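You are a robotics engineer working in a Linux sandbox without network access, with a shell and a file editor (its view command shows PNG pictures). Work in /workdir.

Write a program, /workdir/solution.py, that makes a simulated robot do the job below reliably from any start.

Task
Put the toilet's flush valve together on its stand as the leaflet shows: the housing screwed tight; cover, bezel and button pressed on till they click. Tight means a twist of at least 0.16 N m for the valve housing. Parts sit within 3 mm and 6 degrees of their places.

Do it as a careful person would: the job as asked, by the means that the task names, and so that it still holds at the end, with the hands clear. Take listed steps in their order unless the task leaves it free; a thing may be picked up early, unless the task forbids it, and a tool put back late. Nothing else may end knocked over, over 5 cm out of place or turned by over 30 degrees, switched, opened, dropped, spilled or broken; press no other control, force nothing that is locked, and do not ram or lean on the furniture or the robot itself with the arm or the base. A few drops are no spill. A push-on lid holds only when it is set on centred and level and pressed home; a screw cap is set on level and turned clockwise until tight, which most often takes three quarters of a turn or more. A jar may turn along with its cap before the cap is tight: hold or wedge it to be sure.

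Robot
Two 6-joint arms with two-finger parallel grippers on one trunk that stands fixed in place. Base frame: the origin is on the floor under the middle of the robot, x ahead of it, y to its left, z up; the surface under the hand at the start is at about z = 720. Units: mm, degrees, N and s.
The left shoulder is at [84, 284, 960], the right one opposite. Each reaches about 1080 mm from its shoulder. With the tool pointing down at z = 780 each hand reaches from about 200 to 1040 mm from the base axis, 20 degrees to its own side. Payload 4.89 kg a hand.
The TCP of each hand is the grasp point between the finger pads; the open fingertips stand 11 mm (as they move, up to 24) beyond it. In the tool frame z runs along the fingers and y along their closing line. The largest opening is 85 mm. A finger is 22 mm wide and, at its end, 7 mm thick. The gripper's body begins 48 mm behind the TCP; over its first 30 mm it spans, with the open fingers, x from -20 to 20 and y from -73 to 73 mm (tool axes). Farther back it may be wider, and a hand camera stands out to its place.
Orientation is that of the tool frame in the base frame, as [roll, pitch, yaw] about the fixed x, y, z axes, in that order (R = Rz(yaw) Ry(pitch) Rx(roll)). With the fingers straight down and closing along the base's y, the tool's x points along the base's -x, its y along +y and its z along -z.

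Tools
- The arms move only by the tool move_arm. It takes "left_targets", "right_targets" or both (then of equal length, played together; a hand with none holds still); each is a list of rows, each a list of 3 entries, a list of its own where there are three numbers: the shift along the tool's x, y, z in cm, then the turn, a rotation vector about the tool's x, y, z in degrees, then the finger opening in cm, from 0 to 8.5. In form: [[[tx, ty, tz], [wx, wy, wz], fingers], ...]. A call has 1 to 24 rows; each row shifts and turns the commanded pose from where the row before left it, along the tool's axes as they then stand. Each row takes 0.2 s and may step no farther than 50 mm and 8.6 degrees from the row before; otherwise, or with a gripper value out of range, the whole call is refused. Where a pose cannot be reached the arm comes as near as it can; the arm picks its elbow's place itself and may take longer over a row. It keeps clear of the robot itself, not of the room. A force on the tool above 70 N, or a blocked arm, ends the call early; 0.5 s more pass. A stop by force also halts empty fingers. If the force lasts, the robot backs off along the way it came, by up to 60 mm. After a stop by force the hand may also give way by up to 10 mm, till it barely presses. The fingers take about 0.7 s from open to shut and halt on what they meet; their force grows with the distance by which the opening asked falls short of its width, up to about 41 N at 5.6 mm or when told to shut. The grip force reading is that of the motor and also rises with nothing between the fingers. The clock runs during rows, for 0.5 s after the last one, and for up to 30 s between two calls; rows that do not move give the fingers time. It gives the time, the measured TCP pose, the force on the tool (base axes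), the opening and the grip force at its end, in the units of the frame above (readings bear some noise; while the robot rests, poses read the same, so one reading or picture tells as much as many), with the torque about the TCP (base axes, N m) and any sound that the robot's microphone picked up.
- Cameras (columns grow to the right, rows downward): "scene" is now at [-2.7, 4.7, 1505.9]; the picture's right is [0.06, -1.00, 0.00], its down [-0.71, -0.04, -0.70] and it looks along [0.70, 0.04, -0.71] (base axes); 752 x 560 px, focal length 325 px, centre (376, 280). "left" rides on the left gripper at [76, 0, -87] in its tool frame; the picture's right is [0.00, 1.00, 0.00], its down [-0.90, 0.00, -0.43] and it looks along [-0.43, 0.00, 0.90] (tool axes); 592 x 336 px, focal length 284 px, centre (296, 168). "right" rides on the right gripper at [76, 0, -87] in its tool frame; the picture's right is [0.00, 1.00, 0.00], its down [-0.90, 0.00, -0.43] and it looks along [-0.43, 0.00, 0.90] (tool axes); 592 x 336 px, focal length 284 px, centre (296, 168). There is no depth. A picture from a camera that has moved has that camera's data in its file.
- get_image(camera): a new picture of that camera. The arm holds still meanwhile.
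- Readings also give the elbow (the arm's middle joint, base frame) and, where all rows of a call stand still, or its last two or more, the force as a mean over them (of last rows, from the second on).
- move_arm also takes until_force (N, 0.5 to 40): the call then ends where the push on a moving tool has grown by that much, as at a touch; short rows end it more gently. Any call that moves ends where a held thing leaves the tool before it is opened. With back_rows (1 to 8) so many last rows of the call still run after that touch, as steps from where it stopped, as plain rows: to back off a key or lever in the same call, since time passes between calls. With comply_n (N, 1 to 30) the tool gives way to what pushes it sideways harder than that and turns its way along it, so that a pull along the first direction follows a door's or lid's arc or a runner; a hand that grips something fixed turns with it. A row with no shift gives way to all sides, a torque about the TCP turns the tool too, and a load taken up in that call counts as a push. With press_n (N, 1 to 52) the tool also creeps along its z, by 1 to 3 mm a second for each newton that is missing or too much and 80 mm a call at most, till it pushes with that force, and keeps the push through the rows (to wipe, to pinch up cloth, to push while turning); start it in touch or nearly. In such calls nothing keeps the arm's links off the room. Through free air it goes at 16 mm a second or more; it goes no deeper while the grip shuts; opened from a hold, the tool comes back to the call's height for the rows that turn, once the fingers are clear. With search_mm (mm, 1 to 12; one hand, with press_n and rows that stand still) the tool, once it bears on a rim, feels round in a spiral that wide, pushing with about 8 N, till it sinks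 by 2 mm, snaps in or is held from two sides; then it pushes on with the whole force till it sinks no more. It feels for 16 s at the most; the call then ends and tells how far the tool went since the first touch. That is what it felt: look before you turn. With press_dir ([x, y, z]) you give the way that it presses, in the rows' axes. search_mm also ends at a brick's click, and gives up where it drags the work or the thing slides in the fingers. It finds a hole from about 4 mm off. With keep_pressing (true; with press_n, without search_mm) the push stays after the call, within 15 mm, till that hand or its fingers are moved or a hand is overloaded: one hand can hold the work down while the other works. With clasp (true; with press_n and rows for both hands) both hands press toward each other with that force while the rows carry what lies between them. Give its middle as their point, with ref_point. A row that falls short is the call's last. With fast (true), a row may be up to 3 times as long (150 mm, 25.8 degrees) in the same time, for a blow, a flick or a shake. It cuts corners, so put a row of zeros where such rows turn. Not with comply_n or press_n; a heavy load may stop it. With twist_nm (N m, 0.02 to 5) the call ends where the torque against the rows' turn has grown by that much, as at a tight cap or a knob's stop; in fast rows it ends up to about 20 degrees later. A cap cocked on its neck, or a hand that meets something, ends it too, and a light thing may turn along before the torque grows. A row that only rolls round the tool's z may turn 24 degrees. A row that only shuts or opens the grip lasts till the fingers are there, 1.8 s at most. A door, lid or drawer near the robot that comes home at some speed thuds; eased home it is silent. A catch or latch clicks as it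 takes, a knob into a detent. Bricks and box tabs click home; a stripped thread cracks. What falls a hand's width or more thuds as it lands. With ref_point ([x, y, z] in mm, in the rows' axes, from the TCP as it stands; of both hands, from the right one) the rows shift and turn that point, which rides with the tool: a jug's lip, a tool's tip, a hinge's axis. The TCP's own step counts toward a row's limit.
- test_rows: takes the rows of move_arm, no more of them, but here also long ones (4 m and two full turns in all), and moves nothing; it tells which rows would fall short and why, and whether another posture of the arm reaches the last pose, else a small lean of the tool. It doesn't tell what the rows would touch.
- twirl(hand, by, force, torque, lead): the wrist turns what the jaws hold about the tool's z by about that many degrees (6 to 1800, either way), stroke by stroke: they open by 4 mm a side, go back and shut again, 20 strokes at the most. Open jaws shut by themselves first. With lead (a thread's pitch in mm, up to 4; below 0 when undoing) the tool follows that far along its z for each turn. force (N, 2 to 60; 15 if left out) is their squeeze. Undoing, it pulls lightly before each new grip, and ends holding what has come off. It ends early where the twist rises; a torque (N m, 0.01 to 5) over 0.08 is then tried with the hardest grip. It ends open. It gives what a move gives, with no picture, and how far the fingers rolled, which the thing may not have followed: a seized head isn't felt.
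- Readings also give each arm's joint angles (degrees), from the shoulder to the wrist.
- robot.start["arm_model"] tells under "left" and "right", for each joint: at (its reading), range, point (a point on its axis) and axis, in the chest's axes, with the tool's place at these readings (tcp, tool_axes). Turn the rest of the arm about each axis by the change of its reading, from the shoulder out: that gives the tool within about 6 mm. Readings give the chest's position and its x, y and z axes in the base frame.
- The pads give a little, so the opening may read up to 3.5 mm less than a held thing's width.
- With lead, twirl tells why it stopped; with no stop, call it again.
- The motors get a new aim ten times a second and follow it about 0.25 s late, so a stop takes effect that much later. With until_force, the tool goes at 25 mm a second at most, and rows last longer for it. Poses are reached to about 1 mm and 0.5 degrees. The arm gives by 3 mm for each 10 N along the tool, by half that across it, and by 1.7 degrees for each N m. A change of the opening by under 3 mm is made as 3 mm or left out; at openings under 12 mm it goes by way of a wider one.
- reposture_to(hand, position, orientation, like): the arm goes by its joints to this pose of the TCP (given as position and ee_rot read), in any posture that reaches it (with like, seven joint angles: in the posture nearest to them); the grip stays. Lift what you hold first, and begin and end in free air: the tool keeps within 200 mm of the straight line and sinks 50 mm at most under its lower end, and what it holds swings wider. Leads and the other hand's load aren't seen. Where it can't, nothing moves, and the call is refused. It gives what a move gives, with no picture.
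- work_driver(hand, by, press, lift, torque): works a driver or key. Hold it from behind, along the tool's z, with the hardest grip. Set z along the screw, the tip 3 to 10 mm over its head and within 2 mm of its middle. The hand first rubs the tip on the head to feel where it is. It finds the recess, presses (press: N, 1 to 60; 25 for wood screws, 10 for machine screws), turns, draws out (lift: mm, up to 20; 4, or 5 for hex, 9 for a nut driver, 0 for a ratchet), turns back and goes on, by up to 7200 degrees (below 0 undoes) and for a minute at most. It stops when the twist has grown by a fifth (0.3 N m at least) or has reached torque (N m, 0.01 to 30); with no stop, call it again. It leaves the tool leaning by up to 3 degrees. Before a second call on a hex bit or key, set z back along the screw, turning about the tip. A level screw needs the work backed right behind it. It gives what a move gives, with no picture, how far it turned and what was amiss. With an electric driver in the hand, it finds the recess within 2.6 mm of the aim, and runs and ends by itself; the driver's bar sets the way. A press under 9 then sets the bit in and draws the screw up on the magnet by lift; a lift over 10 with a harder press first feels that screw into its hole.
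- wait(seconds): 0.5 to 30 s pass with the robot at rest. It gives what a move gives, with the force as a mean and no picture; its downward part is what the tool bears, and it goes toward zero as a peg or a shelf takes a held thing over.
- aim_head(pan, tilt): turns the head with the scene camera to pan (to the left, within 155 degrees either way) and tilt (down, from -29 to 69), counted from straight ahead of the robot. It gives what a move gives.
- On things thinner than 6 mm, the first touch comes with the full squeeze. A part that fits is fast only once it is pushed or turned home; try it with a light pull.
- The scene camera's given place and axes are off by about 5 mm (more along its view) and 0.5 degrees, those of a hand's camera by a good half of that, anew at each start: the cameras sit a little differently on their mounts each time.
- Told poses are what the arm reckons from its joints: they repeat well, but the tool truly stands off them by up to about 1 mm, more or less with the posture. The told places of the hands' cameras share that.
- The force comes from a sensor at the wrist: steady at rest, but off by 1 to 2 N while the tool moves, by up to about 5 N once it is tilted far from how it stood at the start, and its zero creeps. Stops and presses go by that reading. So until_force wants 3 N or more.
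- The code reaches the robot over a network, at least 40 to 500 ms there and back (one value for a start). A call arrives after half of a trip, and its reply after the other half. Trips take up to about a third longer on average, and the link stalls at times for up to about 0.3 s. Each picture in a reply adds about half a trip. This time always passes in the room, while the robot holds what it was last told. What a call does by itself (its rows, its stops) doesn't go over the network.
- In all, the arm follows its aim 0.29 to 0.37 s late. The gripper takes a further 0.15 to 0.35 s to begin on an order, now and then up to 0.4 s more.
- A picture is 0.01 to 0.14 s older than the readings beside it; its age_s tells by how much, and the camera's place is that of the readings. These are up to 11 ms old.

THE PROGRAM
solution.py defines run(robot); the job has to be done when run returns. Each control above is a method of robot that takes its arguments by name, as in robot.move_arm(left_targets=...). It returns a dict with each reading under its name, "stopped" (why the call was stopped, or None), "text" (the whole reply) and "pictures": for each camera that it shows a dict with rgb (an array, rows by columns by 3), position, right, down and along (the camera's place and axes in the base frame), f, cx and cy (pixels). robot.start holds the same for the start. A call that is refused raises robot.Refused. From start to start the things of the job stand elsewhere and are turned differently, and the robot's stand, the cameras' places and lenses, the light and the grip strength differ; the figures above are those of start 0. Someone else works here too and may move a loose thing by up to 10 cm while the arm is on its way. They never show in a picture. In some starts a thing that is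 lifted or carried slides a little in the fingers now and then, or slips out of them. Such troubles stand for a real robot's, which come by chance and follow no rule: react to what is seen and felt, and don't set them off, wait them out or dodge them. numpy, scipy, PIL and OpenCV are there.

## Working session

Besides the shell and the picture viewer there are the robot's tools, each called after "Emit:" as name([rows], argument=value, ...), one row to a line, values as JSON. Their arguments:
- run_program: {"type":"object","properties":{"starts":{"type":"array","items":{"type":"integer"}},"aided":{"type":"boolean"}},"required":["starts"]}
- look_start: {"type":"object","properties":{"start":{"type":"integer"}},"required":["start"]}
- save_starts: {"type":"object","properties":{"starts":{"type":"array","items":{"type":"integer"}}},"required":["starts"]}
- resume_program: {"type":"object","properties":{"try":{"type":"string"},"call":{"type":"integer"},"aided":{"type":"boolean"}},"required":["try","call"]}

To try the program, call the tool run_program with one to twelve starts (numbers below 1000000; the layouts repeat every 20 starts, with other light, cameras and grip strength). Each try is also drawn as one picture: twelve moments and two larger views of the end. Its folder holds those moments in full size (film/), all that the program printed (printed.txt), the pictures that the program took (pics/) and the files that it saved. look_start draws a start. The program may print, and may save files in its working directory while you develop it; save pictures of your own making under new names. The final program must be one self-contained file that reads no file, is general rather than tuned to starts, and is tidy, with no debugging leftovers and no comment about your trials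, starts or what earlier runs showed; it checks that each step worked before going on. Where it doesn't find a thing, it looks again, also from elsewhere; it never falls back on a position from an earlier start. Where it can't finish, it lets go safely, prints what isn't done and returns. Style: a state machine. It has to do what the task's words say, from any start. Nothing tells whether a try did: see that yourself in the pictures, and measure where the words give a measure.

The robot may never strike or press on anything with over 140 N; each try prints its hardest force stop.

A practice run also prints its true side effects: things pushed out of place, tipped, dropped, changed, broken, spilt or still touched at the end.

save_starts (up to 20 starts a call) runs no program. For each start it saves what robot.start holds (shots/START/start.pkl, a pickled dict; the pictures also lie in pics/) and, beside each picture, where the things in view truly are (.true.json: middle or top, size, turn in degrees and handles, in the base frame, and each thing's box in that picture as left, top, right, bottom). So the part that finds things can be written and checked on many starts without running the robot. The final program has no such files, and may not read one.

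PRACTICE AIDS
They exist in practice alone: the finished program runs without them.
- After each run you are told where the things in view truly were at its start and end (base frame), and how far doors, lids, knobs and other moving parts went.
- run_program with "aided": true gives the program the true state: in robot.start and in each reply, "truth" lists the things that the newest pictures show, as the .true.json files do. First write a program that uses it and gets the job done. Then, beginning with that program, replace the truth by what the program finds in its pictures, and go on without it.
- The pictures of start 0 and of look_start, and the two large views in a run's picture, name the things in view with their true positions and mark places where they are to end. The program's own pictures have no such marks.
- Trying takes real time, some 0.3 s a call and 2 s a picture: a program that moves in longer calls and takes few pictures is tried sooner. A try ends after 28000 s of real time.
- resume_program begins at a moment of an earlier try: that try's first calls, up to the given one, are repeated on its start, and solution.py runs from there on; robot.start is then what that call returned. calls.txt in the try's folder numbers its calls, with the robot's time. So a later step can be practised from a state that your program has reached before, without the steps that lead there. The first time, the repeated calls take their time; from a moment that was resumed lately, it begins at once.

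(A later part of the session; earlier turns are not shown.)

```bash
cd /workdir; ls; ls dev runs; cat dev/lib1.py; cat dev/vis.py; cat dev/shapes.py
```

```text
dev
pics
runs
shots
solution.py
start0
dev:
e1.py
e2.py
e3.py
e4.py
e4lib.py
e5.py
e6.py
lib0.py
lib1.py
meas.py
mont.py
shapes.py
t_cal.py
vis.py

runs:
002_start1
003_start6
004_start6
005_start0
006_start0
007_start0
008_start0
009_start0
010_start0
011_start2
012_start0
import math, pickle
import numpy as np
from scipy.spatial.transform import Rotation
np.set_printoptions(precision=2, suppress=True, linewidth=200)
DOWN = np.diag([-1.0, 1.0, -1.0])
def turn(v): return Rotation.from_rotvec(np.asarray(v, float), degrees=True).as_matrix()
def rotvec(R): return Rotation.from_matrix(R).as_rotvec(degrees=True)
def split(R):
    z = -R[:, 2]; ax = np.cross([0, 0, 1.0], z); s = np.linalg.norm(ax)
    lean = ax * (math.degrees(math.atan2(s, z[2])) / s) if s > 1e-9 else np.zeros(3)
    M = turn(lean).T @ R @ DOWN.T
    return math.degrees(math.atan2(M[1, 0], M[0, 0])), lean
def att(yaw, lean=(0, 0, 0)): return turn(lean) @ turn([0, 0, yaw]) @ DOWN
class Hand:
    def __init__(s, robot, side):
        s.r, s.side, s.last, s.w = robot, side, robot.start, 85.0
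    def g(s, k): return np.array(s.last[s.side + '_' + k], float)
    @property
    def p(s): return s.g('position')
    @property
    def R(s): return Rotation.from_euler('xyz', s.g('ee_rot'), degrees=True).as_matrix()
    @property
    def yaw(s): return split(s.R)[0]
    def call(s, rows, **kw):
        s.last = s.r.move_arm(**{s.side + '_targets': rows}, **kw)
        with open('log.txt', 'a') as f:
            r = s.last
            print(r['time_s'], s.side, len(rows), np.array([q[0] for q in rows]).sum(0) * 10, rows[-1][2], kw, '->', s.p, s.g('ft_force'), s.g('width'), s.g('grip_force'), [l for l in r['text'].split('\n') if not l.startswith(('left', 'right', 'chest', 'head', 'time'))], file=f)
        return s.last
    def go(s, p=None, yaw=None, lean=(0, 0, 0), w=None, step=45.0, astep=8.0, still=0, check=True, **kw):
        p0, R0 = s.p, s.R; y0, l0 = split(R0)
        p = p0 if p is None else np.array(p, float); yaw = y0 if yaw is None else yaw; lean = np.array(lean, float)
        s.w = s.w if w is None else w
        n = max(1, math.ceil(np.linalg.norm(p - p0) / step), math.ceil((abs(yaw - y0) + np.linalg.norm(lean - l0)) / astep))
        rows = []; Rc = R0
        for i in range(1, n + 1):
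            Rn = att(y0 + (yaw - y0) * i / n, l0 + (lean - l0) * i / n)
            rows.append([(Rc.T @ (p - p0) / n / 10).tolist(), rotvec(Rc.T @ Rn).tolist(), s.w / 10]); Rc = Rn
        rows += [[[0, 0, 0], [0, 0, 0], s.w / 10]] * still
        while rows:
            r = s.call(rows[:24], **kw); rows = rows[24:]
            if r['stopped']: return r
        if check and not kw and (np.linalg.norm(s.p - p) > 8 or np.linalg.norm(rotvec(s.R.T @ Rc)) > 4):
            print('FELL SHORT', s.p, p)
        return r
    def rel(s, d=(0,0,0), n=1, rz=0, w=None, still=0, **kw):
        s.w = s.w if w is None else w
        rows = [[(s.R.T @ np.array(d, float) / n / 10).tolist(), [0, 0, rz / n], s.w / 10]] * n + [[[0, 0, 0], [0, 0, 0], s.w / 10]] * still
        return s.call(rows, **kw)
    def pic(s, name=None):
        r = s.r.get_image(camera=s.side); P = r['pictures'][s.side]
        if name:
            P2 = dict(P); P2.update(tcp=s.p, R=s.R, truth=r.get('truth'), width=float(s.g('width')), side=s.side)
            pickle.dump(P2, open(name + '.pkl', 'wb'))
        return P
    def say(s, tag):
        r = s.last
        extra = {k: v for k, v in r.items() if not any(k.startswith(q) for q in ('left', 'right', 'chest', 'head', 'text', 'truth', 'pictures', 'time', 'arm_model')) and v is not None}
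        print('%6.1f' % r['time_s'], tag, 'p', s.p, 'yaw %.1f' % s.yaw, 'lean', split(s.R)[1][:2], 'F', s.g('ft_force'), 'T', s.g('ft_torque'), 'w', s.g('width'), 'gf', s.g('grip_force'), extra)
def things(r):
    T = r['truth']; T = T['things'] if isinstance(T, dict) else T
    return {t['name']: t for t in T}
import math
import cv2
import numpy as np
from scipy.spatial.transform import Rotation

UP = np.array([0.0, 0.0, 1.0])


def turn(vector):
    """Rotation matrix of a rotation vector in degrees."""
    return Rotation.from_rotvec(np.asarray(vector, float), degrees=True).as_matrix()


def sample(image, uv):
    """Bilinear samples of an image at pixel places of any shape (..., 2)."""
    flat = uv.reshape(-1, 2).astype(np.float32)
    count = len(flat)
    flat = np.concatenate([flat, np.zeros((-count % 512, 2), np.float32)]).reshape(-1, 512, 2)
    out = cv2.remap(image, flat, None, cv2.INTER_LINEAR, borderMode=cv2.BORDER_REPLICATE)
    return out.reshape(-1, *image.shape[2:])[:count].reshape(*uv.shape[:-1], *image.shape[2:])


class Shape:
    """A body of revolution, perhaps with hexagons on it, as the edges that a camera sees."""

    def __init__(self, solids, circles, walls=(), prisms=(), hexagons=()):
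        self.solids, self.prisms, self.walls = solids, prisms, walls
        self.circles, self.hexagons = circles, hexagons
        self.radius = max(s[1] for s in solids)
        self.height = max(s[3] for s in [*solids, *prisms])
        points, tangents, group = [], [], []
        for k, (r, z) in enumerate(circles):
            a = np.linspace(0, 2 * np.pi, int(np.clip(3.0 * r, 30, 120)), endpoint=False) + 0.05
            points.append(np.c_[r * np.cos(a), r * np.sin(a), np.full_like(a, z)])
            tangents.append(np.c_[-np.sin(a), np.cos(a), 0 * a])
            group.append(np.full(len(a), k))
        along = np.linspace(-0.5, 0.5, 12)
        for k, (flat, z) in enumerate(hexagons):
            for side in range(6):
                R = turn([0, 0, 60 * side])
                points.append(np.c_[along * flat, np.full(12, flat), np.full(12, z)] @ R.T)
                tangents.append(np.tile(R[:, 0], (12, 1)))
                group.append(np.full(12, len(circles) + k))
        self.points, self.tangents = np.vstack(points), np.vstack(tangents)
        self.group = np.concatenate(group)
        self.first_wall = len(circles) + len(hexagons)

    def hides(self, points, eye):
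        """Which of the points the body hides from an eye; all in the body's frame."""
        ray = eye - points
        ray /= np.linalg.norm(ray, axis=1, keepdims=True)
        q = points[:, None] + ray[:, None] * np.arange(1.0, 130.0, 1.5)[None, :, None]
        x, y, z = np.abs(q[..., 0]), np.abs(q[..., 1]), q[..., 2]
        hidden = np.zeros(len(points), bool)
        for r, pieces in ((np.hypot(x, y), self.solids), (np.maximum(y, 0.866 * x + 0.5 * y), self.prisms)):
            for r0, r1, z0, z1 in pieces:
                hidden |= ((r >= r0 + 0.2 * (r0 > 0)) & (r < r1 - 0.2) & (z > z0 + 0.1) & (z < z1 - 0.1)).any(1)
        return hidden

    def edges(self, eye):
        """Points, tangents and group numbers of the edges that an eye sees, in the body's frame."""
        points, tangents, group = [self.points], [self.tangents], [self.group]
        reach, bearing = math.hypot(eye[0], eye[1]), math.atan2(eye[1], eye[0])
        for k, (r, z0, z1) in enumerate(self.walls):
            if reach < r + 3:
                continue
            z = np.arange(z0 + 1.5, z1 - 1.0, 2.5)
            for sign in (-1, 1):
                a = bearing + sign * math.acos(r / reach)
                points.append(np.c_[np.full_like(z, r * math.cos(a)), np.full_like(z, r * math.sin(a)), z])
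                tangents.append(np.tile(UP, (len(z), 1)))
                group.append(np.full(len(z), self.first_wall + k))
        points, tangents, group = np.vstack(points), np.vstack(tangents), np.concatenate(group)
        seen = ~self.hides(points, eye)
        return points[seen], tangents[seen], group[seen]


def tip_reach(opening):
    """How far the fingertips stand beyond the TCP at an opening."""
    return math.sqrt(57.15 ** 2 - (opening / 2 - 5.5) ** 2) - 32.55


class View:
    """A picture of a hand's camera, with its edges and the place of the fingers in it."""

    def __init__(self, picture, tcp, tool, opening, mount=np.zeros(6)):
        self.told_place = np.array(picture["position"], float)
        self.told_axes = np.c_[picture["right"], picture["down"], picture["along"]]
        self.f = picture["f"]
        self.middle = np.array([picture["cx"], picture["cy"]]) - 0.5
        self.tcp, self.tool, self.opening = tcp, tool, opening
        self.remount(mount)
        rgb = picture["rgb"].astype(np.float32)
        self.size = np.array(rgb.shape[1::-1])
        self.colour = cv2.GaussianBlur(rgb, (0, 0), 1.0)
        tone = cv2.GaussianBlur(np.sqrt(rgb * (100.0 / max(np.median(rgb), 20.0)) + 12.0), (0, 0), 0.8)
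        self.du = cv2.Sobel(tone, cv2.CV_32F, 1, 0, scale=1 / 8)
        self.dv = cv2.Sobel(tone, cv2.CV_32F, 0, 1, scale=1 / 8)
        uu, vv, uv = (self.du ** 2).sum(2), (self.dv ** 2).sum(2), (self.du * self.dv).sum(2)
        self.grain = max(float(np.sqrt(np.quantile(uu + vv, 0.3))), 0.02)
        self.lines = np.dstack([uu - vv, 2 * uv]) / (uu + vv + (4.0 * self.grain) ** 2)[..., None]
        self.soft_lines = cv2.GaussianBlur(self.lines, (0, 0), 1.2)

    def remount(self, mount):
        """Corrects the told camera by a shift and a turn in its own axes."""
        self.place = self.told_place + self.told_axes @ mount[:3]
        self.axes = self.told_axes @ turn(mount[3:6])

    def project(self, points):
        q = (points - self.place) @ self.axes
        return self.middle + self.f * q[..., :2] / np.maximum(q[..., 2:], 1.0)

    def normals(self, points, tangents):
        d = self.project(points + 0.3 * tangents) - self.project(points)
        d /= np.linalg.norm(d, axis=-1, keepdims=True) + 1e-9
        return np.stack([-d[..., 1], d[..., 0]], -1)

    def open_to(self, points):
        """Which points lie within the picture and are not behind the fingers."""
        uv = self.project(points)
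        free = ((uv > 3) & (uv < self.size - 4)).all(-1)
        eye = (self.place - self.tcp) @ self.tool
        ray = (points - self.tcp) @ self.tool - eye
        ray = np.where(np.abs(ray) < 1e-6, 1e-6, ray)
        half, tip = self.opening / 2, tip_reach(self.opening)
        boxes = (((-12.5, half - 1.0, tip - 39), (12.5, half + 16, tip + 1.5)),
                 ((-19, half + 1.0, -75), (19, half + 40, tip - 36)))
        for low, high in boxes:
            for flip in ([1, 1, 1], [1, -1, 1]):
                a, b = (np.multiply(low, flip) - eye) / ray, (np.multiply(high, flip) - eye) / ray
                enter, leave = np.minimum(a, b).max(-1), np.maximum(a, b).min(-1)
                free &= ~((enter < leave) & (enter < 1.0))
        return free

    def nearest_edges(self, uv, normals, reach):
        """For each place, the way along its normal to an edge of like direction, and that edge's weight."""
        steps = np.arange(-reach - 0.5, reach + 0.51, 0.5)
        at = uv[:, None] + steps[None, :, None] * normals[:, None]
        du, dv = sample(self.du, at), sample(self.dv, at)
        nu, nv = normals[:, 0, None, None], normals[:, 1, None, None]
        across = np.linalg.norm(du * nu + dv * nv, axis=-1)
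        along = np.linalg.norm(du * nv - dv * nu, axis=-1)
        mid, before, after = across[:, 1:-1], across[:, :-2], across[:, 2:]
        peak = (mid >= before) & (mid > after) & (mid > 2.0 * along[:, 1:-1]) & (mid > 2.2 * self.grain)
        strength = peak * mid / (mid + 6.0 * self.grain)
        best = (strength * np.exp(-(steps[1:-1] / reach) ** 2)).argmax(1)
        i = np.arange(len(uv))
        a, b, c = before[i, best], mid[i, best], after[i, best]
        shift = 0.25 * (a - c) / np.minimum(a - 2 * b + c, -1e-6)
        return steps[1:-1][best] + np.clip(shift, -0.25, 0.25), strength[i, best]


def seen_edges(view, shape, place, R):
    """The edges of a shape, in its own frame, that a view shows when it stands so."""
    points, tangents, group = shape.edges((view.place - place) @ R)
    free = view.open_to(points @ R.T + place)
    return points[free], tangents[free], group[free]


def settle(outlines, start, spread, reaches=(4, 3, 2, 1.5, 1.5)):
    """Fits unknowns so that outlines fall on the pictures' edges.

    outlines(x) gives a list of (view, points, tangents) in the base frame. Gives the unknowns and the
    share of the outline that an edge bears out."""
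    x, spread = np.array(start, float), np.array(spread, float)
    share = 0.0
    for reach in reaches:
        targets = []
        for view, points, tangents in outlines(x):
            uv, normals = view.project(points), view.normals(points, tangents)
            way, weight = view.nearest_edges(uv, normals, reach)
            targets.append((uv + way[:, None] * normals, normals, weight))
        weight = np.concatenate([t[2] for t in targets])

        def misses(y):
            return np.concatenate([((view.project(points) - goal) * normals).sum(1)
                                   for (view, points, _), (goal, normals, _) in zip(outlines(y), targets)])

        miss = misses(x)
        slope = np.stack([(misses(x + 0.01 * e) - miss) / 0.01 for e in np.eye(len(x))], 1)
        step = np.zeros(len(x))
        for _ in range(4):
            w = weight / (1 + ((miss + slope @ step) / (0.3 * reach)) ** 2)
            step = -np.linalg.solve(slope.T @ (slope * w[:, None]) + np.diag(spread ** -2.0),
                                    slope.T @ (w * miss) + (x - start) / spread ** 2)
        x = x + step
        share = float(np.mean((weight > 0) & (np.abs(miss + slope @ step) < 1.0)))
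    settle.last = (miss + slope @ step, weight)
    return x, share
STAND = Shape([(0, 70, 0, 13.5)], [(69.7, 13.5), (70, 0)], prisms=[(28.9, 36, 13, 22.5), (30.4, 36, 22.5, 24)],
              hexagons=[(36, 24), (30.4, 24), (28.9, 22.5), (36, 14), (28.9, 14)])
SHAPES = dict(
 seat=Shape([(0, 23, 14, 26), (0, 29, 26, 30), (11.5, 24, 30, 42), (11.5, 15, 42, 46)], [(11.7, 46), (14.4, 46), (23.3, 42), (29, 30)], prisms=[(0, 28, 0, 14)], hexagons=[(28, 0), (28, 14)]),
 seal=Shape([(15.5, 23, 0, 5)], [(22.8, 4.8), (15.7, 4.8), (22.8, 0.2), (15.7, 0.2)]),
 piston=Shape([(0, 11, 0, 102), (0, 22, 16, 19), (0, 7.8, 102, 111)], [(22, 19), (22, 16), (7.6, 110), (11, 101), (11, 19)], [(11, 19, 101)]),
 housing=Shape([(25.5, 29, 0, 52), (11.5, 26, 38, 42), (23, 27, 40, 58)], [(27, 57.5), (23.2, 58), (29, 0), (29, 52), (11.5, 42)], [(29, 0, 52)]),
 float=Shape([(11.5, 22, 0, 30)], [(21.8, 29.8), (13.2, 30), (11.5, 28.5), (22, 0)], [(22, 0, 30)]),
 cover=Shape([(11.5, 30, 27, 30), (27, 30, 0, 30)], [(29.7, 29.8), (11.5, 30), (30, 0)], [(30, 0, 30)]),
 ring=Shape([(11.5, 18.7, 0, 12)], [(18.5, 12), (12.5, 12), (11.3, 11), (18.7, 0), (11.5, 0)], [(18.7, 0, 12)]),
 bezel=Shape([(0, 14, 0, 12), (0, 26, 12, 15), (21, 26, 15, 26)], [(25.8, 26), (22, 26), (21, 25), (26, 12)], [(26, 12, 26)]),
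 button=Shape([(0, 20, 0, 19)], [(19.7, 19), (9.9, 19), (8.7, 19), (20, 0)], [(20, 0, 19)]))
```

```bash
cd /workdir; cat dev/e4lib.py; cat dev/e4.py; cat dev/e6.py; cat dev/mont.py; cat dev/t_cal.py; ls runs/012_start0; cat runs/012_start0/printed.txt | head -80
```

```text
NAMES = dict(seat='valve seat', seal='rubber seal', piston='valve piston', housing='valve housing', float='valve float', cover='valve cover', ring='spacer ring', bezel='button bezel', button='flush button')
# name: (side, width, tip height over the part's foot, expected foot height when placed, entry height)
PLAN = dict(seat=('left', 58, 17, 734, 746), seal=('left', 46, -4, 776, 782), piston=('right', 22, 70, 765, 782), housing=('right', 58, 43, 764, 878),
            float=('left', 44, 15, 806, 878), cover=('right', 60, 8, 816, 878), ring=('left', 38, 2, 846, 878), bezel=('right', 52, 8, 866, 878), button=('right', 40, 11, 882, 894))
def view(H, name):
    P = H.pic(name)
    return View(P, H.p, H.R, float(H.g('width')), H.mount)
def fit(v, sh, p0, R0=np.eye(3), spread=(5, 5, .01, .01, .01, .01), reaches=(6, 4, 3, 2, 1.5, 1.5)):
    p, t, g = seen_edges(v, sh, p0, R0)
    def o(x):
        R = turn(x[3:]) @ R0
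        return [(v, p @ R.T + p0 + x[:3], t @ R.T)]
    x, s = settle(o, np.zeros(6), spread, reaches)
    return p0 + x[:3], turn(x[3:]) @ R0, s
def calibrate(H, S):
    views = []
    for k, (dx, dy, z, yaw) in enumerate(((0,0,880,0), (0,0,790,60), (0,0,790,-60), (0, 0, 790, 0))):
        H.go([S[0]+dx, S[1]+dy, z], yaw, still=1); views.append(view(H, 'c_%s_%d' % (H.side, k)))
    p0 = np.array([S[0], S[1], 720.]); E = [seen_edges(v, STAND, p0, np.eye(3)) for v in views]
    def o(x):
        R = turn([0, 0, x[2]])
        for v in views: v.remount(x[3:])
        return [(v, p @ R.T + p0 + [x[0], x[1], 0], t @ R.T) for v, (p, t, g) in zip(views, E)]
    x, sh = settle(o, np.zeros(9), [5,5,5,3,3,6,.5,.5,.5], (12, 10, 8, 6, 4, 3, 2, 1.5, 1.5))
    H.mount = x[3:]; H.stand = p0 + [x[0], x[1], 0]; H.syaw = x[2]
    print('cal', H.side, H.stand, x[2], H.mount.round(3).tolist(), sh)
def park(H, S):
    H.go([H.p[0], H.p[1], 930], H.yaw); H.go([600, S[1] + (330 if H.side == 'left' else -330), 930], 0)
def exact(H, p, yaw=0, lean=(0,0,0)):
    H.go(p, yaw, lean, still=1)
    for i in range(3):
        e = p - H.p
        if np.linalg.norm(e[:2]) < 0.35: break
        H.rel(e * [0.8, 0.8, 0], still=1)
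def fetch(robot, H, n, T):
    side, wd, tip, zf, ze = PLAN[n]; sh = SHAPES[n]
    t = T[NAMES[n]]; p0 = np.array([t['centre'][0], t['centre'][1], t['foot_top_z'][0]])
    top = p0[2] + sh.height
    H.go([H.p[0], H.p[1], 920], 0); H.go([p0[0], p0[1], 920], 0, w=85); H.go([p0[0], p0[1], top + 40], 0, still=1)
    v = view(H, 'look_' + n); p, R, s = fit(v, sh, p0); print(n, 'seen', p, p - p0, s)
    zt = p[2] + tip + tip_reach(wd)
    H.go([p[0], p[1], zt], 0, w=min(85, wd + 20), step=20, still=1); H.say('down')
    H.go(w=wd - (3 if n == 'seal' else 8), yaw=0, still=4); H.say('grip')
    v = view(H, 'grip_' + n); p, R, s = fit(v, sh, p, spread=(3, 3, .3, .01, .01, 3)); print(n, 'gripped', H.R.T @ (p - H.p), s)
    hold = H.R.T @ (p - H.p), H.R.T @ R
    return hold
def held(H, n, hold, tag):
    v = view(H, tag + '_' + n)
    p, R, s = fit(v, SHAPES[n], H.p + H.R @ hold[0], H.R @ hold[1], spread=(3, 1, 3, 1, 5, 5))
    print(n, tag, H.R.T @ (p - H.p), rotvec(R), s, [t for t in v_truth(H, n)])
    return H.R.T @ (p - H.p), H.R.T @ R
def v_truth(H, n):
    t = things(H.last).get(NAMES[n]); return [t['centre'], t.get('yaw'), t.get('tilt'), t['foot_top_z']] if t else []
def bring(H, n, hold):
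    side, wd, tip, zf, ze = PLAN[n]
    z = max(ze + 8 + hold[0][2], 900 if n == 'piston' else 850)
    H.go([H.p[0], H.p[1], z], 0, step=25); H.go([H.stand[0], H.stand[1], z], 0, still=1); H.say('over')
    h2 = held(H, n, hold, 'held')
    off = att(0) @ hold[0]
    exact(H, np.array([H.stand[0], H.stand[1], ze + 4]) - off); H.say('aligned')
    dz = ze + 4 - zf + 4
    H.rel([0, 0, -dz], n=min(24, math.ceil(dz / 3)), until_force=6); H.say('touch'); print('   foot', H.p + H.R @ hold[0], v_truth(H, n))
    return hold
def leave(H, n):
    H.rel(w=min(85, PLAN[n][1] + 20), still=3); H.say('open'); print('   ', v_truth(H, n))
    H.go([H.p[0], H.p[1], max(H.p[2] + 50, {'seat': 0, 'seal': 0}.get(n, 915))], 0, w=85, still=1); view(H, 'done_' + n)
NAMES = dict(seat='valve seat', seal='rubber seal', piston='valve piston', housing='valve housing', float='valve float', cover='valve cover', ring='spacer ring', bezel='button bezel', button='flush button')
# name: (side, width, tip height over the part's foot, expected foot height when placed, entry height)
PLAN = dict(seat=('left', 58, 17, 734, 746), seal=('left', 46, -4, 776, 782), piston=('right', 22, 70, 765, 782), housing=('right', 58, 43, 764, 878),
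            float=('left', 44, 15, 806, 878), cover=('right', 60, 8, 816, 878), ring=('left', 38, 2, 846, 878), bezel=('right', 52, 8, 866, 878), button=('right', 40, 11, 882, 894))
def view(H, name):
    P = H.pic(name)
    return View(P, H.p, H.R, float(H.g('width')), H.mount)
def fit(v, sh, p0, R0=np.eye(3), spread=(5, 5, .01, .01, .01, .01), reaches=(6, 4, 3, 2, 1.5, 1.5)):
    p, t, g = seen_edges(v, sh, p0, R0)
    def o(x):
        R = turn(x[3:]) @ R0
        return [(v, p @ R.T + p0 + x[:3], t @ R.T)]
    x, s = settle(o, np.zeros(6), spread, reaches)
    return p0 + x[:3], turn(x[3:]) @ R0, s
def calibrate(H, S):
    views = []
    for k, (dx, dy, z, yaw) in enumerate(((0,0,880,0), (0,0,790,60), (0,0,790,-60), (0, 0, 790, 0))):
        H.go([S[0]+dx, S[1]+dy, z], yaw, still=1); views.append(view(H, 'c_%s_%d' % (H.side, k)))
    p0 = np.array([S[0], S[1], 720.]); E = [seen_edges(v, STAND, p0, np.eye(3)) for v in views]
    def o(x):
        R = turn([0, 0, x[2]])
        for v in views: v.remount(x[3:])
        return [(v, p @ R.T + p0 + [x[0], x[1], 0], t @ R.T) for v, (p, t, g) in zip(views, E)]
    x, sh = settle(o, np.zeros(9), [5,5,5,3,3,6,.5,.5,.5], (12, 10, 8, 6, 4, 3, 2, 1.5, 1.5))
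    H.mount = x[3:]; H.stand = p0 + [x[0], x[1], 0]; H.syaw = x[2]
    print('cal', H.side, H.stand, x[2], H.mount.round(3).tolist(), sh)
def park(H, S):
    H.go([H.p[0], H.p[1], 930], H.yaw); H.go([600, S[1] + (330 if H.side == 'left' else -330), 930], 0)
def exact(H, p, yaw=0, lean=(0,0,0)):
    H.go(p, yaw, lean, still=1)
    for i in range(3):
        e = p - H.p
        if np.linalg.norm(e[:2]) < 0.35: break
        H.rel(e * [0.8, 0.8, 0], still=1)
def fetch(robot, H, n, T):
    side, wd, tip, zf, ze = PLAN[n]; sh = SHAPES[n]
    t = T[NAMES[n]]; p0 = np.array([t['centre'][0], t['centre'][1], t['foot_top_z'][0]])
    top = p0[2] + sh.height
    H.go([H.p[0], H.p[1], 920], 0); H.go([p0[0], p0[1], 920], 0, w=85); H.go([p0[0], p0[1], top + 40], 0, still=1)
    v = view(H, 'look_' + n); p, R, s = fit(v, sh, p0); print(n, 'seen', p, p - p0, s)
    zt = p[2] + tip + tip_reach(wd)
    H.go([p[0], p[1], zt], 0, w=min(85, wd + 20), step=20, still=1); H.say('down')
    H.go(w=wd - (3 if n == 'seal' else 8), yaw=0, still=4); H.say('grip')
    v = view(H, 'grip_' + n); p, R, s = fit(v, sh, p, spread=(3, 3, .3, .01, .01, 3)); print(n, 'gripped', H.R.T @ (p - H.p), s)
    hold = H.R.T @ (p - H.p), H.R.T @ R
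    return hold
def held(H, n, hold, tag):
    v = view(H, tag + '_' + n)
    p, R, s = fit(v, SHAPES[n], H.p + H.R @ hold[0], H.R @ hold[1], spread=(3, 1, 3, 1, 5, 5))
    print(n, tag, H.R.T @ (p - H.p), rotvec(R), s, [t for t in v_truth(H, n)])
    return H.R.T @ (p - H.p), H.R.T @ R
def v_truth(H, n):
    t = things(H.last).get(NAMES[n]); return [t['centre'], t.get('yaw'), t.get('tilt'), t['foot_top_z']] if t else []
def bring(H, n, hold):
    side, wd, tip, zf, ze = PLAN[n]
    z = max(ze + 8 + hold[0][2], 900 if n == 'piston' else 850)
    H.go([H.p[0], H.p[1], z], 0, step=25); H.go([H.stand[0], H.stand[1], z], 0, still=1); H.say('over')
    h2 = held(H, n, hold, 'held')
    off = att(0) @ hold[0]
    exact(H, np.array([H.stand[0], H.stand[1], ze + 4]) - off); H.say('aligned')
    dz = ze + 4 - zf + 4
    H.rel([0, 0, -dz], n=min(24, math.ceil(dz / 3)), until_force=6); H.say('touch'); print('   foot', H.p + H.R @ hold[0], v_truth(H, n))
    return hold
def leave(H, n):
    H.rel(w=min(85, PLAN[n][1] + 20), still=3); H.say('open'); print('   ', v_truth(H, n))
    H.go([H.p[0], H.p[1], max(H.p[2] + 50, {'seat': 0, 'seal': 0}.get(n, 915))], 0, w=85, still=1); view(H, 'done_' + n)
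def run(robot):
    T = things(robot.start); S = T['valve stand']['centre']
    Hs = dict(right=Hand(robot, 'right'), left=Hand(robot, 'left'))
    for H in Hs.values(): H.mount = np.zeros(6); park(H, S)
    for H in Hs.values():
        calibrate(H, S)
        if H.side == 'right': park(H, S)
    cur = Hs['left']
    for n in ('seat', 'seal', 'piston', 'housing'):
        H = Hs[PLAN[n][0]]
        if H is not cur: park(cur, S); cur = H
        hold = fetch(robot, H, n, things(H.last) if False else T)
        bring(H, n, hold)
        if n != 'housing': leave(H, n)
    view(H, 'set_housing')
    for i in range(4):
        H.rel(rz=36, n=3, press_n=8); H.say('turn'); print('    ', v_truth(H, 'housing'), things(H.last)['valve stand']['yaw'])
    print(H.last['text'])
def run(robot):
    T = things(robot.start)
    H = Hand(robot, 'left'); H.mount = np.array([-0.974, -0.461, 3.582, 0.248, -0.105, -0.023]); H.stand = np.array([684.66, 120.26, 720.])
    p = np.array([670, 290.2, 737.]); seat = None
    for k, (mode, dx, dy) in enumerate((('wall', 0, 0), ('wall', 1, 0), ('wall', 0, 1.5), (37, 0, 0), (37, 1.5, 0), (37, 0, 1.5), (44.5, 0, 0), (44.5, 1.5, 0), (44.5, 0, -1.5))):
        H.go([p[0], p[1], p[2] + 45], 0, w=66, still=1)
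        v = view(H, 'look%d' % k); p, R, s = fit(v, SHAPES['seal'], p, spread=(5, 5, 2, 1, 1, .01)); print('seen', p, rotvec(R), s, v_truth(H, 'seal'))
        if k: p[2] = v_truth(H, 'seal')[3][0]
        else: p[2] = 737
        if mode == 'wall':
            H.go([p[0], p[1] + 17, p[2] + 40], 0, w=19, still=2)
            exact(H, np.array([p[0], p[1] + 17, p[2] + 1.2 + tip_reach(12)]))
            H.rel(w=6, still=3); off = p - H.p; wo = 18
        else:
            exact(H, np.array([p[0], p[1], p[2] + (0.7 if k else -3) + tip_reach(mode)]))
            H.rel(w=mode, still=3); off = p - H.p; wo = 56
        print(mode, dx, dy, 'grip', H.g('width'), H.g('grip_force'), v_truth(H, 'seal'))
        H.go([H.p[0], H.p[1], 830], 0, step=15, still=1); print('  up', H.p + off, v_truth(H, 'seal'))
        view(H, 'up%d' % k)
        if seat is None: seat = np.array([684.3, 120.3, 0.])
        H.go(seat + [0, 0, 800] - off, 0)
        exact(H, seat + [dx, dy, 785] - off)
        H.rel([0, 0, -10], n=5, until_force=4); print('  touch', H.p + off, v_truth(H, 'seal'))
        H.rel(w=wo, still=3); print('  open', v_truth(H, 'seal'))
        H.rel([0, 0, 25]); print('  left', v_truth(H, 'seal'))
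        t = v_truth(H, 'seal'); p = np.array([t[0][0], t[0][1], t[3][0]])
import sys,pickle,numpy as np,cv2
def load(f):
    if f.endswith('.pkl'): return pickle.load(open(f,'rb'))['rgb'][:,:,::-1]
    return cv2.imread(f)
def mont(files,out,cols=3,scale=1.0,rot=False,crop=None):
    ims=[]
    for f in files:
        im=load(f)
        if crop: im=im[crop[1]:crop[3],crop[0]:crop[2]]
        if rot: im=im[::-1,::-1]
        im=cv2.resize(np.ascontiguousarray(im),None,fx=scale,fy=scale,interpolation=cv2.INTER_CUBIC)
        cv2.putText(im,f.split('/')[-1][:-4],(3,12),0,0.45,(0,255,255),1)
        ims.append(im)
    h=max(i.shape[0] for i in ims);w=max(i.shape[1] for i in ims)
    rows=(len(ims)+cols-1)//cols
    W=np.zeros((rows*h,cols*w,3),np.uint8)
    for k,i in enumerate(ims): W[(k//cols)*h:(k//cols)*h+i.shape[0],(k%cols)*w:(k%cols)*w+i.shape[1]]=i
    cv2.imwrite(out,W)
if __name__=='__main__':
    import argparse
    a=argparse.ArgumentParser();a.add_argument('files',nargs='+');a.add_argument('-o',default='/workdir/pics/m.jpg');a.add_argument('-c',type=int,default=3);a.add_argument('-s',type=float,default=1);a.add_argument('-r',action='store_true');a.add_argument('--crop',type=int,nargs=4)
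    a=a.parse_args();mont(a.files,a.o,a.c,a.s,a.r,a.crop)
import sys,pickle,glob; sys.path.insert(0,'/workdir/dev')
from vis import *
np.set_printoptions(precision=2,suppress=True,linewidth=200)
def V(f,m=np.zeros(6)):
    P=pickle.load(open(f,'rb')); return View(P,P['tcp'],P['R'],P['width'],m)
STAND=Shape([(0,70,0,13)],[(69.5,13.5),(70,0)],prisms=[(28.5,36,13,22.5),(30,36,22.5,24)],hexagons=[(36,24),(30,24),(28.5,22.5),(36,14),(28.5,14)])
def draw(view,sets,scale=2):
    im=cv2.resize(view.colour[:,:,::-1].clip(0,255).astype(np.uint8),None,fx=scale,fy=scale,interpolation=cv2.INTER_CUBIC)
    for pts in sets:
        for u,v in (view.project(pts)+.5)*scale: cv2.circle(im,(int(u),int(v)),1,(0,255,255),-1)
    return im
if __name__=='__main__':
 for fs in (.001,3):
  for side in ('right','left'):
    views=[V(f) for f in sorted(glob.glob(f'/workdir/runs/007_start0/c_{side}_*.pkl'))]
    p0=np.array([685,120,720.])
    E=[seen_edges(v,STAND,p0,np.eye(3)) for v in views]
    r0=np.array([c[0] for c in STAND.circles+STAND.hexagons])
    def outl(x):
        R=turn([0,0,x[2]]);out=[]
        for v,(p,t,g) in zip(views,E):
            v.remount(x[3:9]); v.f=283.9+x[9]
            q=p.copy(); q[:,:2]*=(1+x[10:17][g]/r0[g])[:,None]; q[:,2]+=x[17:24][g]
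            out.append((v,q@R.T+p0+[x[0],x[1],0],t@R.T))
        return out
    x0=np.zeros(24); x0[3:6]=[-2.3,.4,-8] if side=='right' else [-1.4,-.5,3.4]
    x,sh=settle(outl,x0,[5,5,5,3,3,6,.5,.5,.5,fs]+[1]*7+[1,1,.001,1,1,1,1],(3,2,2,1.5,1.5,1.5,1.5))
    m,w=settle.last
    print(side,'stand',x[:3],'mount',x[3:10],'dr',x[10:17],'dz',x[17:],round(sh,3),np.median(np.abs(m[w>0])).round(3))
    Y=[]
    for i,(v,p,t) in enumerate(outl(x)):
        y,s2=settle(lambda y:[(v,p+y,t)],np.zeros(3),[5,5,5],(2,1.5,1.5)); Y.append(y)
    print(np.array(Y).T)
calls.txt
film
film.png
log.txt
look0.pkl
look1.pkl
look2.pkl
look3.pkl
look4.pkl
look5.pkl
look6.pkl
look7.pkl
look8.pkl
pics
printed.txt
solution.py
up0.pkl
up1.pkl
up2.pkl
up3.pkl
up4.pkl
up5.pkl
up6.pkl
up7.pkl
up8.pkl
seen [670.04 290.01 736.64] [ 0.41 -0.1  -0.  ] 0.8875739644970414 [[670.0, 290.0, 739.0], -90.0, 0, [737.0, 742.0]]
wall 0 0 grip 11.2 28.6 [[669.0, 289.0, 740.0], -92.0, 0, [737.0, 742.0]]
  up [670.34 290.81 804.7 ] [[670.0, 290.0, 807.0], -92.0, 0, [805.0, 810.0]]
  touch [684.64 120.41 778.8 ] [[684.0, 120.0, 781.0], -92.0, 0, [779.0, 784.0]]
  open [[684.0, 120.0, 780.0], -92.0, 3, [777.0, 784.0]]
  left [[684.0, 120.0, 780.0], -92.0, 3, [777.0, 784.0]]
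seen [684.16 120.13 777.02] [ 1.04 -0.35 -0.  ] 0.8757396449704142 [[684.0, 120.0, 780.0], -92.0, 3, [777.0, 784.0]]
wall 1 0 grip 11.2 34.7 [[684.0, 119.0, 780.0], -92.0, 2, [776.0, 784.0]]
  up [684.16 121.23 800.4 ] [[684.0, 121.0, 803.0], -92.0, 2, [800.0, 807.0]]
  touch [685.46 120.13 777.1 ] [[686.0, 119.0, 780.0], -92.0, 2, [777.0, 784.0]]
  open [[686.0, 120.0, 780.0], -92.0, 3, [776.0, 784.0]]
  left [[686.0, 120.0, 780.0], -92.0, 3, [776.0, 784.0]]
seen [685.73 119.64 776.52] [0.77 0.36 0.  ] 0.7337278106508875 [[686.0, 120.0, 780.0], -92.0, 3, [776.0, 784.0]]
wall 0 1.5 grip 11.2 28.9 [[686.0, 119.0, 780.0], -92.0, 3, [776.0, 784.0]]
  up [685.53 119.44 798.7 ] [[686.0, 119.0, 802.0], -92.0, 4, [798.0, 807.0]]
  touch [684.93 120.74 784.  ] [[685.0, 120.0, 788.0], -92.0, 4, [783.0, 792.0]]
  open [[686.0, 119.0, 780.0], -91.0, 4, [776.0, 784.0]]
  left [[686.0, 119.0, 780.0], -91.0, 4, [776.0, 784.0]]
seen [685.79 119.36 776.71] [ 1.13  0.54 -0.  ] 0.7810650887573964 [[686.0, 119.0, 780.0], -91.0, 4, [776.0, 784.0]]
37 0 0 grip 46.1 39.8 [[686.0, 119.0, 780.0], -92.0, 4, [776.0, 784.0]]
  up [685.79 119.16 805.5 ] [[686.0, 119.0, 809.0], -92.0, 4, [805.0, 814.0]]
  touch [684.89 120.06 783.2 ] [[685.0, 120.0, 787.0], -91.0, 3, [783.0, 791.0]]
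  open [[686.0, 119.0, 780.0], -92.0, 3, [776.0, 784.0]]
  left [[686.0, 119.0, 780.0], -92.0, 3, [776.0, 784.0]]
seen [685.62 119.06 776.32] [ 0.89  0.61 -0.  ] 0.8579881656804734 [[686.0, 119.0, 780.0], -92.0, 3, [776.0, 784.0]]
37 1.5 0 grip 46.1 33.0 [[686.0, 119.0, 780.0], -92.0, 3, [776.0, 784.0]]
  up [685.82 119.16 806.9 ] [[686.0, 119.0, 810.0], -92.0, 3, [806.0, 815.0]]
  touch [686.12 119.96 776.  ] [[686.0, 120.0, 780.0], -92.0, 3, [776.0, 784.0]]
  open [[686.0, 120.0, 780.0], -92.0, 3, [776.0, 784.0]]
  left [[686.0, 120.0, 780.0], -92.0, 3, [776.0, 784.0]]
seen [685.89 120.28 776.32] [ 0.95  0.61 -0.  ] 0.8165680473372781 [[686.0, 120.0, 780.0], -92.0, 3, [776.0, 784.0]]
37 0 1.5 grip 46.1 40.2 [[686.0, 120.0, 780.0], -92.0, 3, [776.0, 784.0]]
  up [686.09 120.58 806.  ] [[686.0, 121.0, 810.0], -92.0, 3, [806.0, 814.0]]
  touch [685.09 121.38 784.4 ] [[685.0, 121.0, 788.0], -92.0, 2, [785.0, 792.0]]
  open [[685.0, 119.0, 779.0], -92.0, 2, [776.0, 783.0]]
  left [[685.0, 119.0, 779.0], -92.0, 2, [776.0, 783.0]]
seen [685.55 118.97 776.48] [ 1.17  0.44 -0.  ] 0.863905325443787 [[685.0, 119.0, 779.0], -92.0, 2, [776.0, 783.0]]
44.5 0 0 grip 46.1 7.1 [[685.0, 119.0, 780.0], -92.0, 2, [776.0, 783.0]]
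  up [685.35 118.87 808.  ] [[685.0, 119.0, 812.0], -92.0, 3, [808.0, 815.0]]
  touch [685.15 120.17 783.7 ] [[685.0, 120.0, 787.0], -92.0, 2, [783.0, 791.0]]
  open [[686.0, 119.0, 779.0], -92.0, 2, [776.0, 783.0]]
  left [[686.0, 119.0, 779.0], -92.0, 2, [776.0, 783.0]]
seen [685.95 119.11 776.18] [ 1.17  0.44 -0.  ] 0.8698224852071006 [[686.0, 119.0, 779.0], -92.0, 2, [776.0, 783.0]]
44.5 1.5 0 grip 46.1 4.2 [[686.0, 120.0, 779.0], -92.0, 2, [776.0, 783.0]]
  up [686.15 118.91 807.3 ] [[686.0, 120.0, 811.0], -92.0, 3, [807.0, 814.0]]
  touch [685.25 119.81 784.2 ] [[685.0, 121.0, 788.0], -92.0, 4, [784.0, 793.0]]
  open [[686.0, 119.0, 779.0], -94.0, 2, [776.0, 783.0]]
  left [[686.0, 119.0, 779.0], -94.0, 2, [776.0, 783.0]]
seen [685.6  119.77 776.76] [ 1.01  0.38 -0.  ] 0.8224852071005917 [[686.0, 119.0, 779.0], -94.0, 2, [776.0, 783.0]]
44.5 0 -1.5 grip 46.1 7.1 [[686.0, 120.0, 779.0], -93.0, 2, [776.0, 783.0]]
  up [685.1  119.77 807.4 ] [[685.0, 120.0, 811.0], -93.0, 3, [806.0, 815.0]]
  touch [684.   119.17 784.3 ] [[684.0, 120.0, 788.0], -93.0, 2, [784.0, 792.0]]
  open [[686.0, 120.0, 779.0], -94.0, 2, [776.0, 783.0]]
  left [[686.0, 120.0, 779.0], -94.0, 2, [776.0, 783.0]]
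```

```bash
cd /workdir; python3 dev/mont.py runs/012_start0/look0.pkl runs/012_start0/look1.pkl runs/012_start0/look3.pkl runs/012_start0/look8.pkl runs/008_start0/done_seat.pkl runs/008_start0/done_piston.pkl -c 3 -s 3 --crop 196 60 396 260 -o /workdir/pics/m.jpg; ls runs/008_start0; ls start0/pics
```

```text
c_left_0.pkl
c_left_1.pkl
c_left_2.pkl
c_left_3.pkl
c_right_0.pkl
c_right_1.pkl
c_right_2.pkl
c_right_3.pkl
calls.txt
done_piston.pkl
done_seal.pkl
done_seat.pkl
film
film.png
grip_housing.pkl
grip_piston.pkl
grip_seal.pkl
grip_seat.pkl
held_housing.pkl
held_piston.pkl
held_seal.pkl
held_seat.pkl
look_housing.pkl
look_piston.pkl
look_seal.pkl
look_seat.pkl
pics
printed.txt
set_housing.pkl
solution.py
000_left.json
000_left.png
000_right.json
000_right.png
000_scene.json
000_scene.png
```

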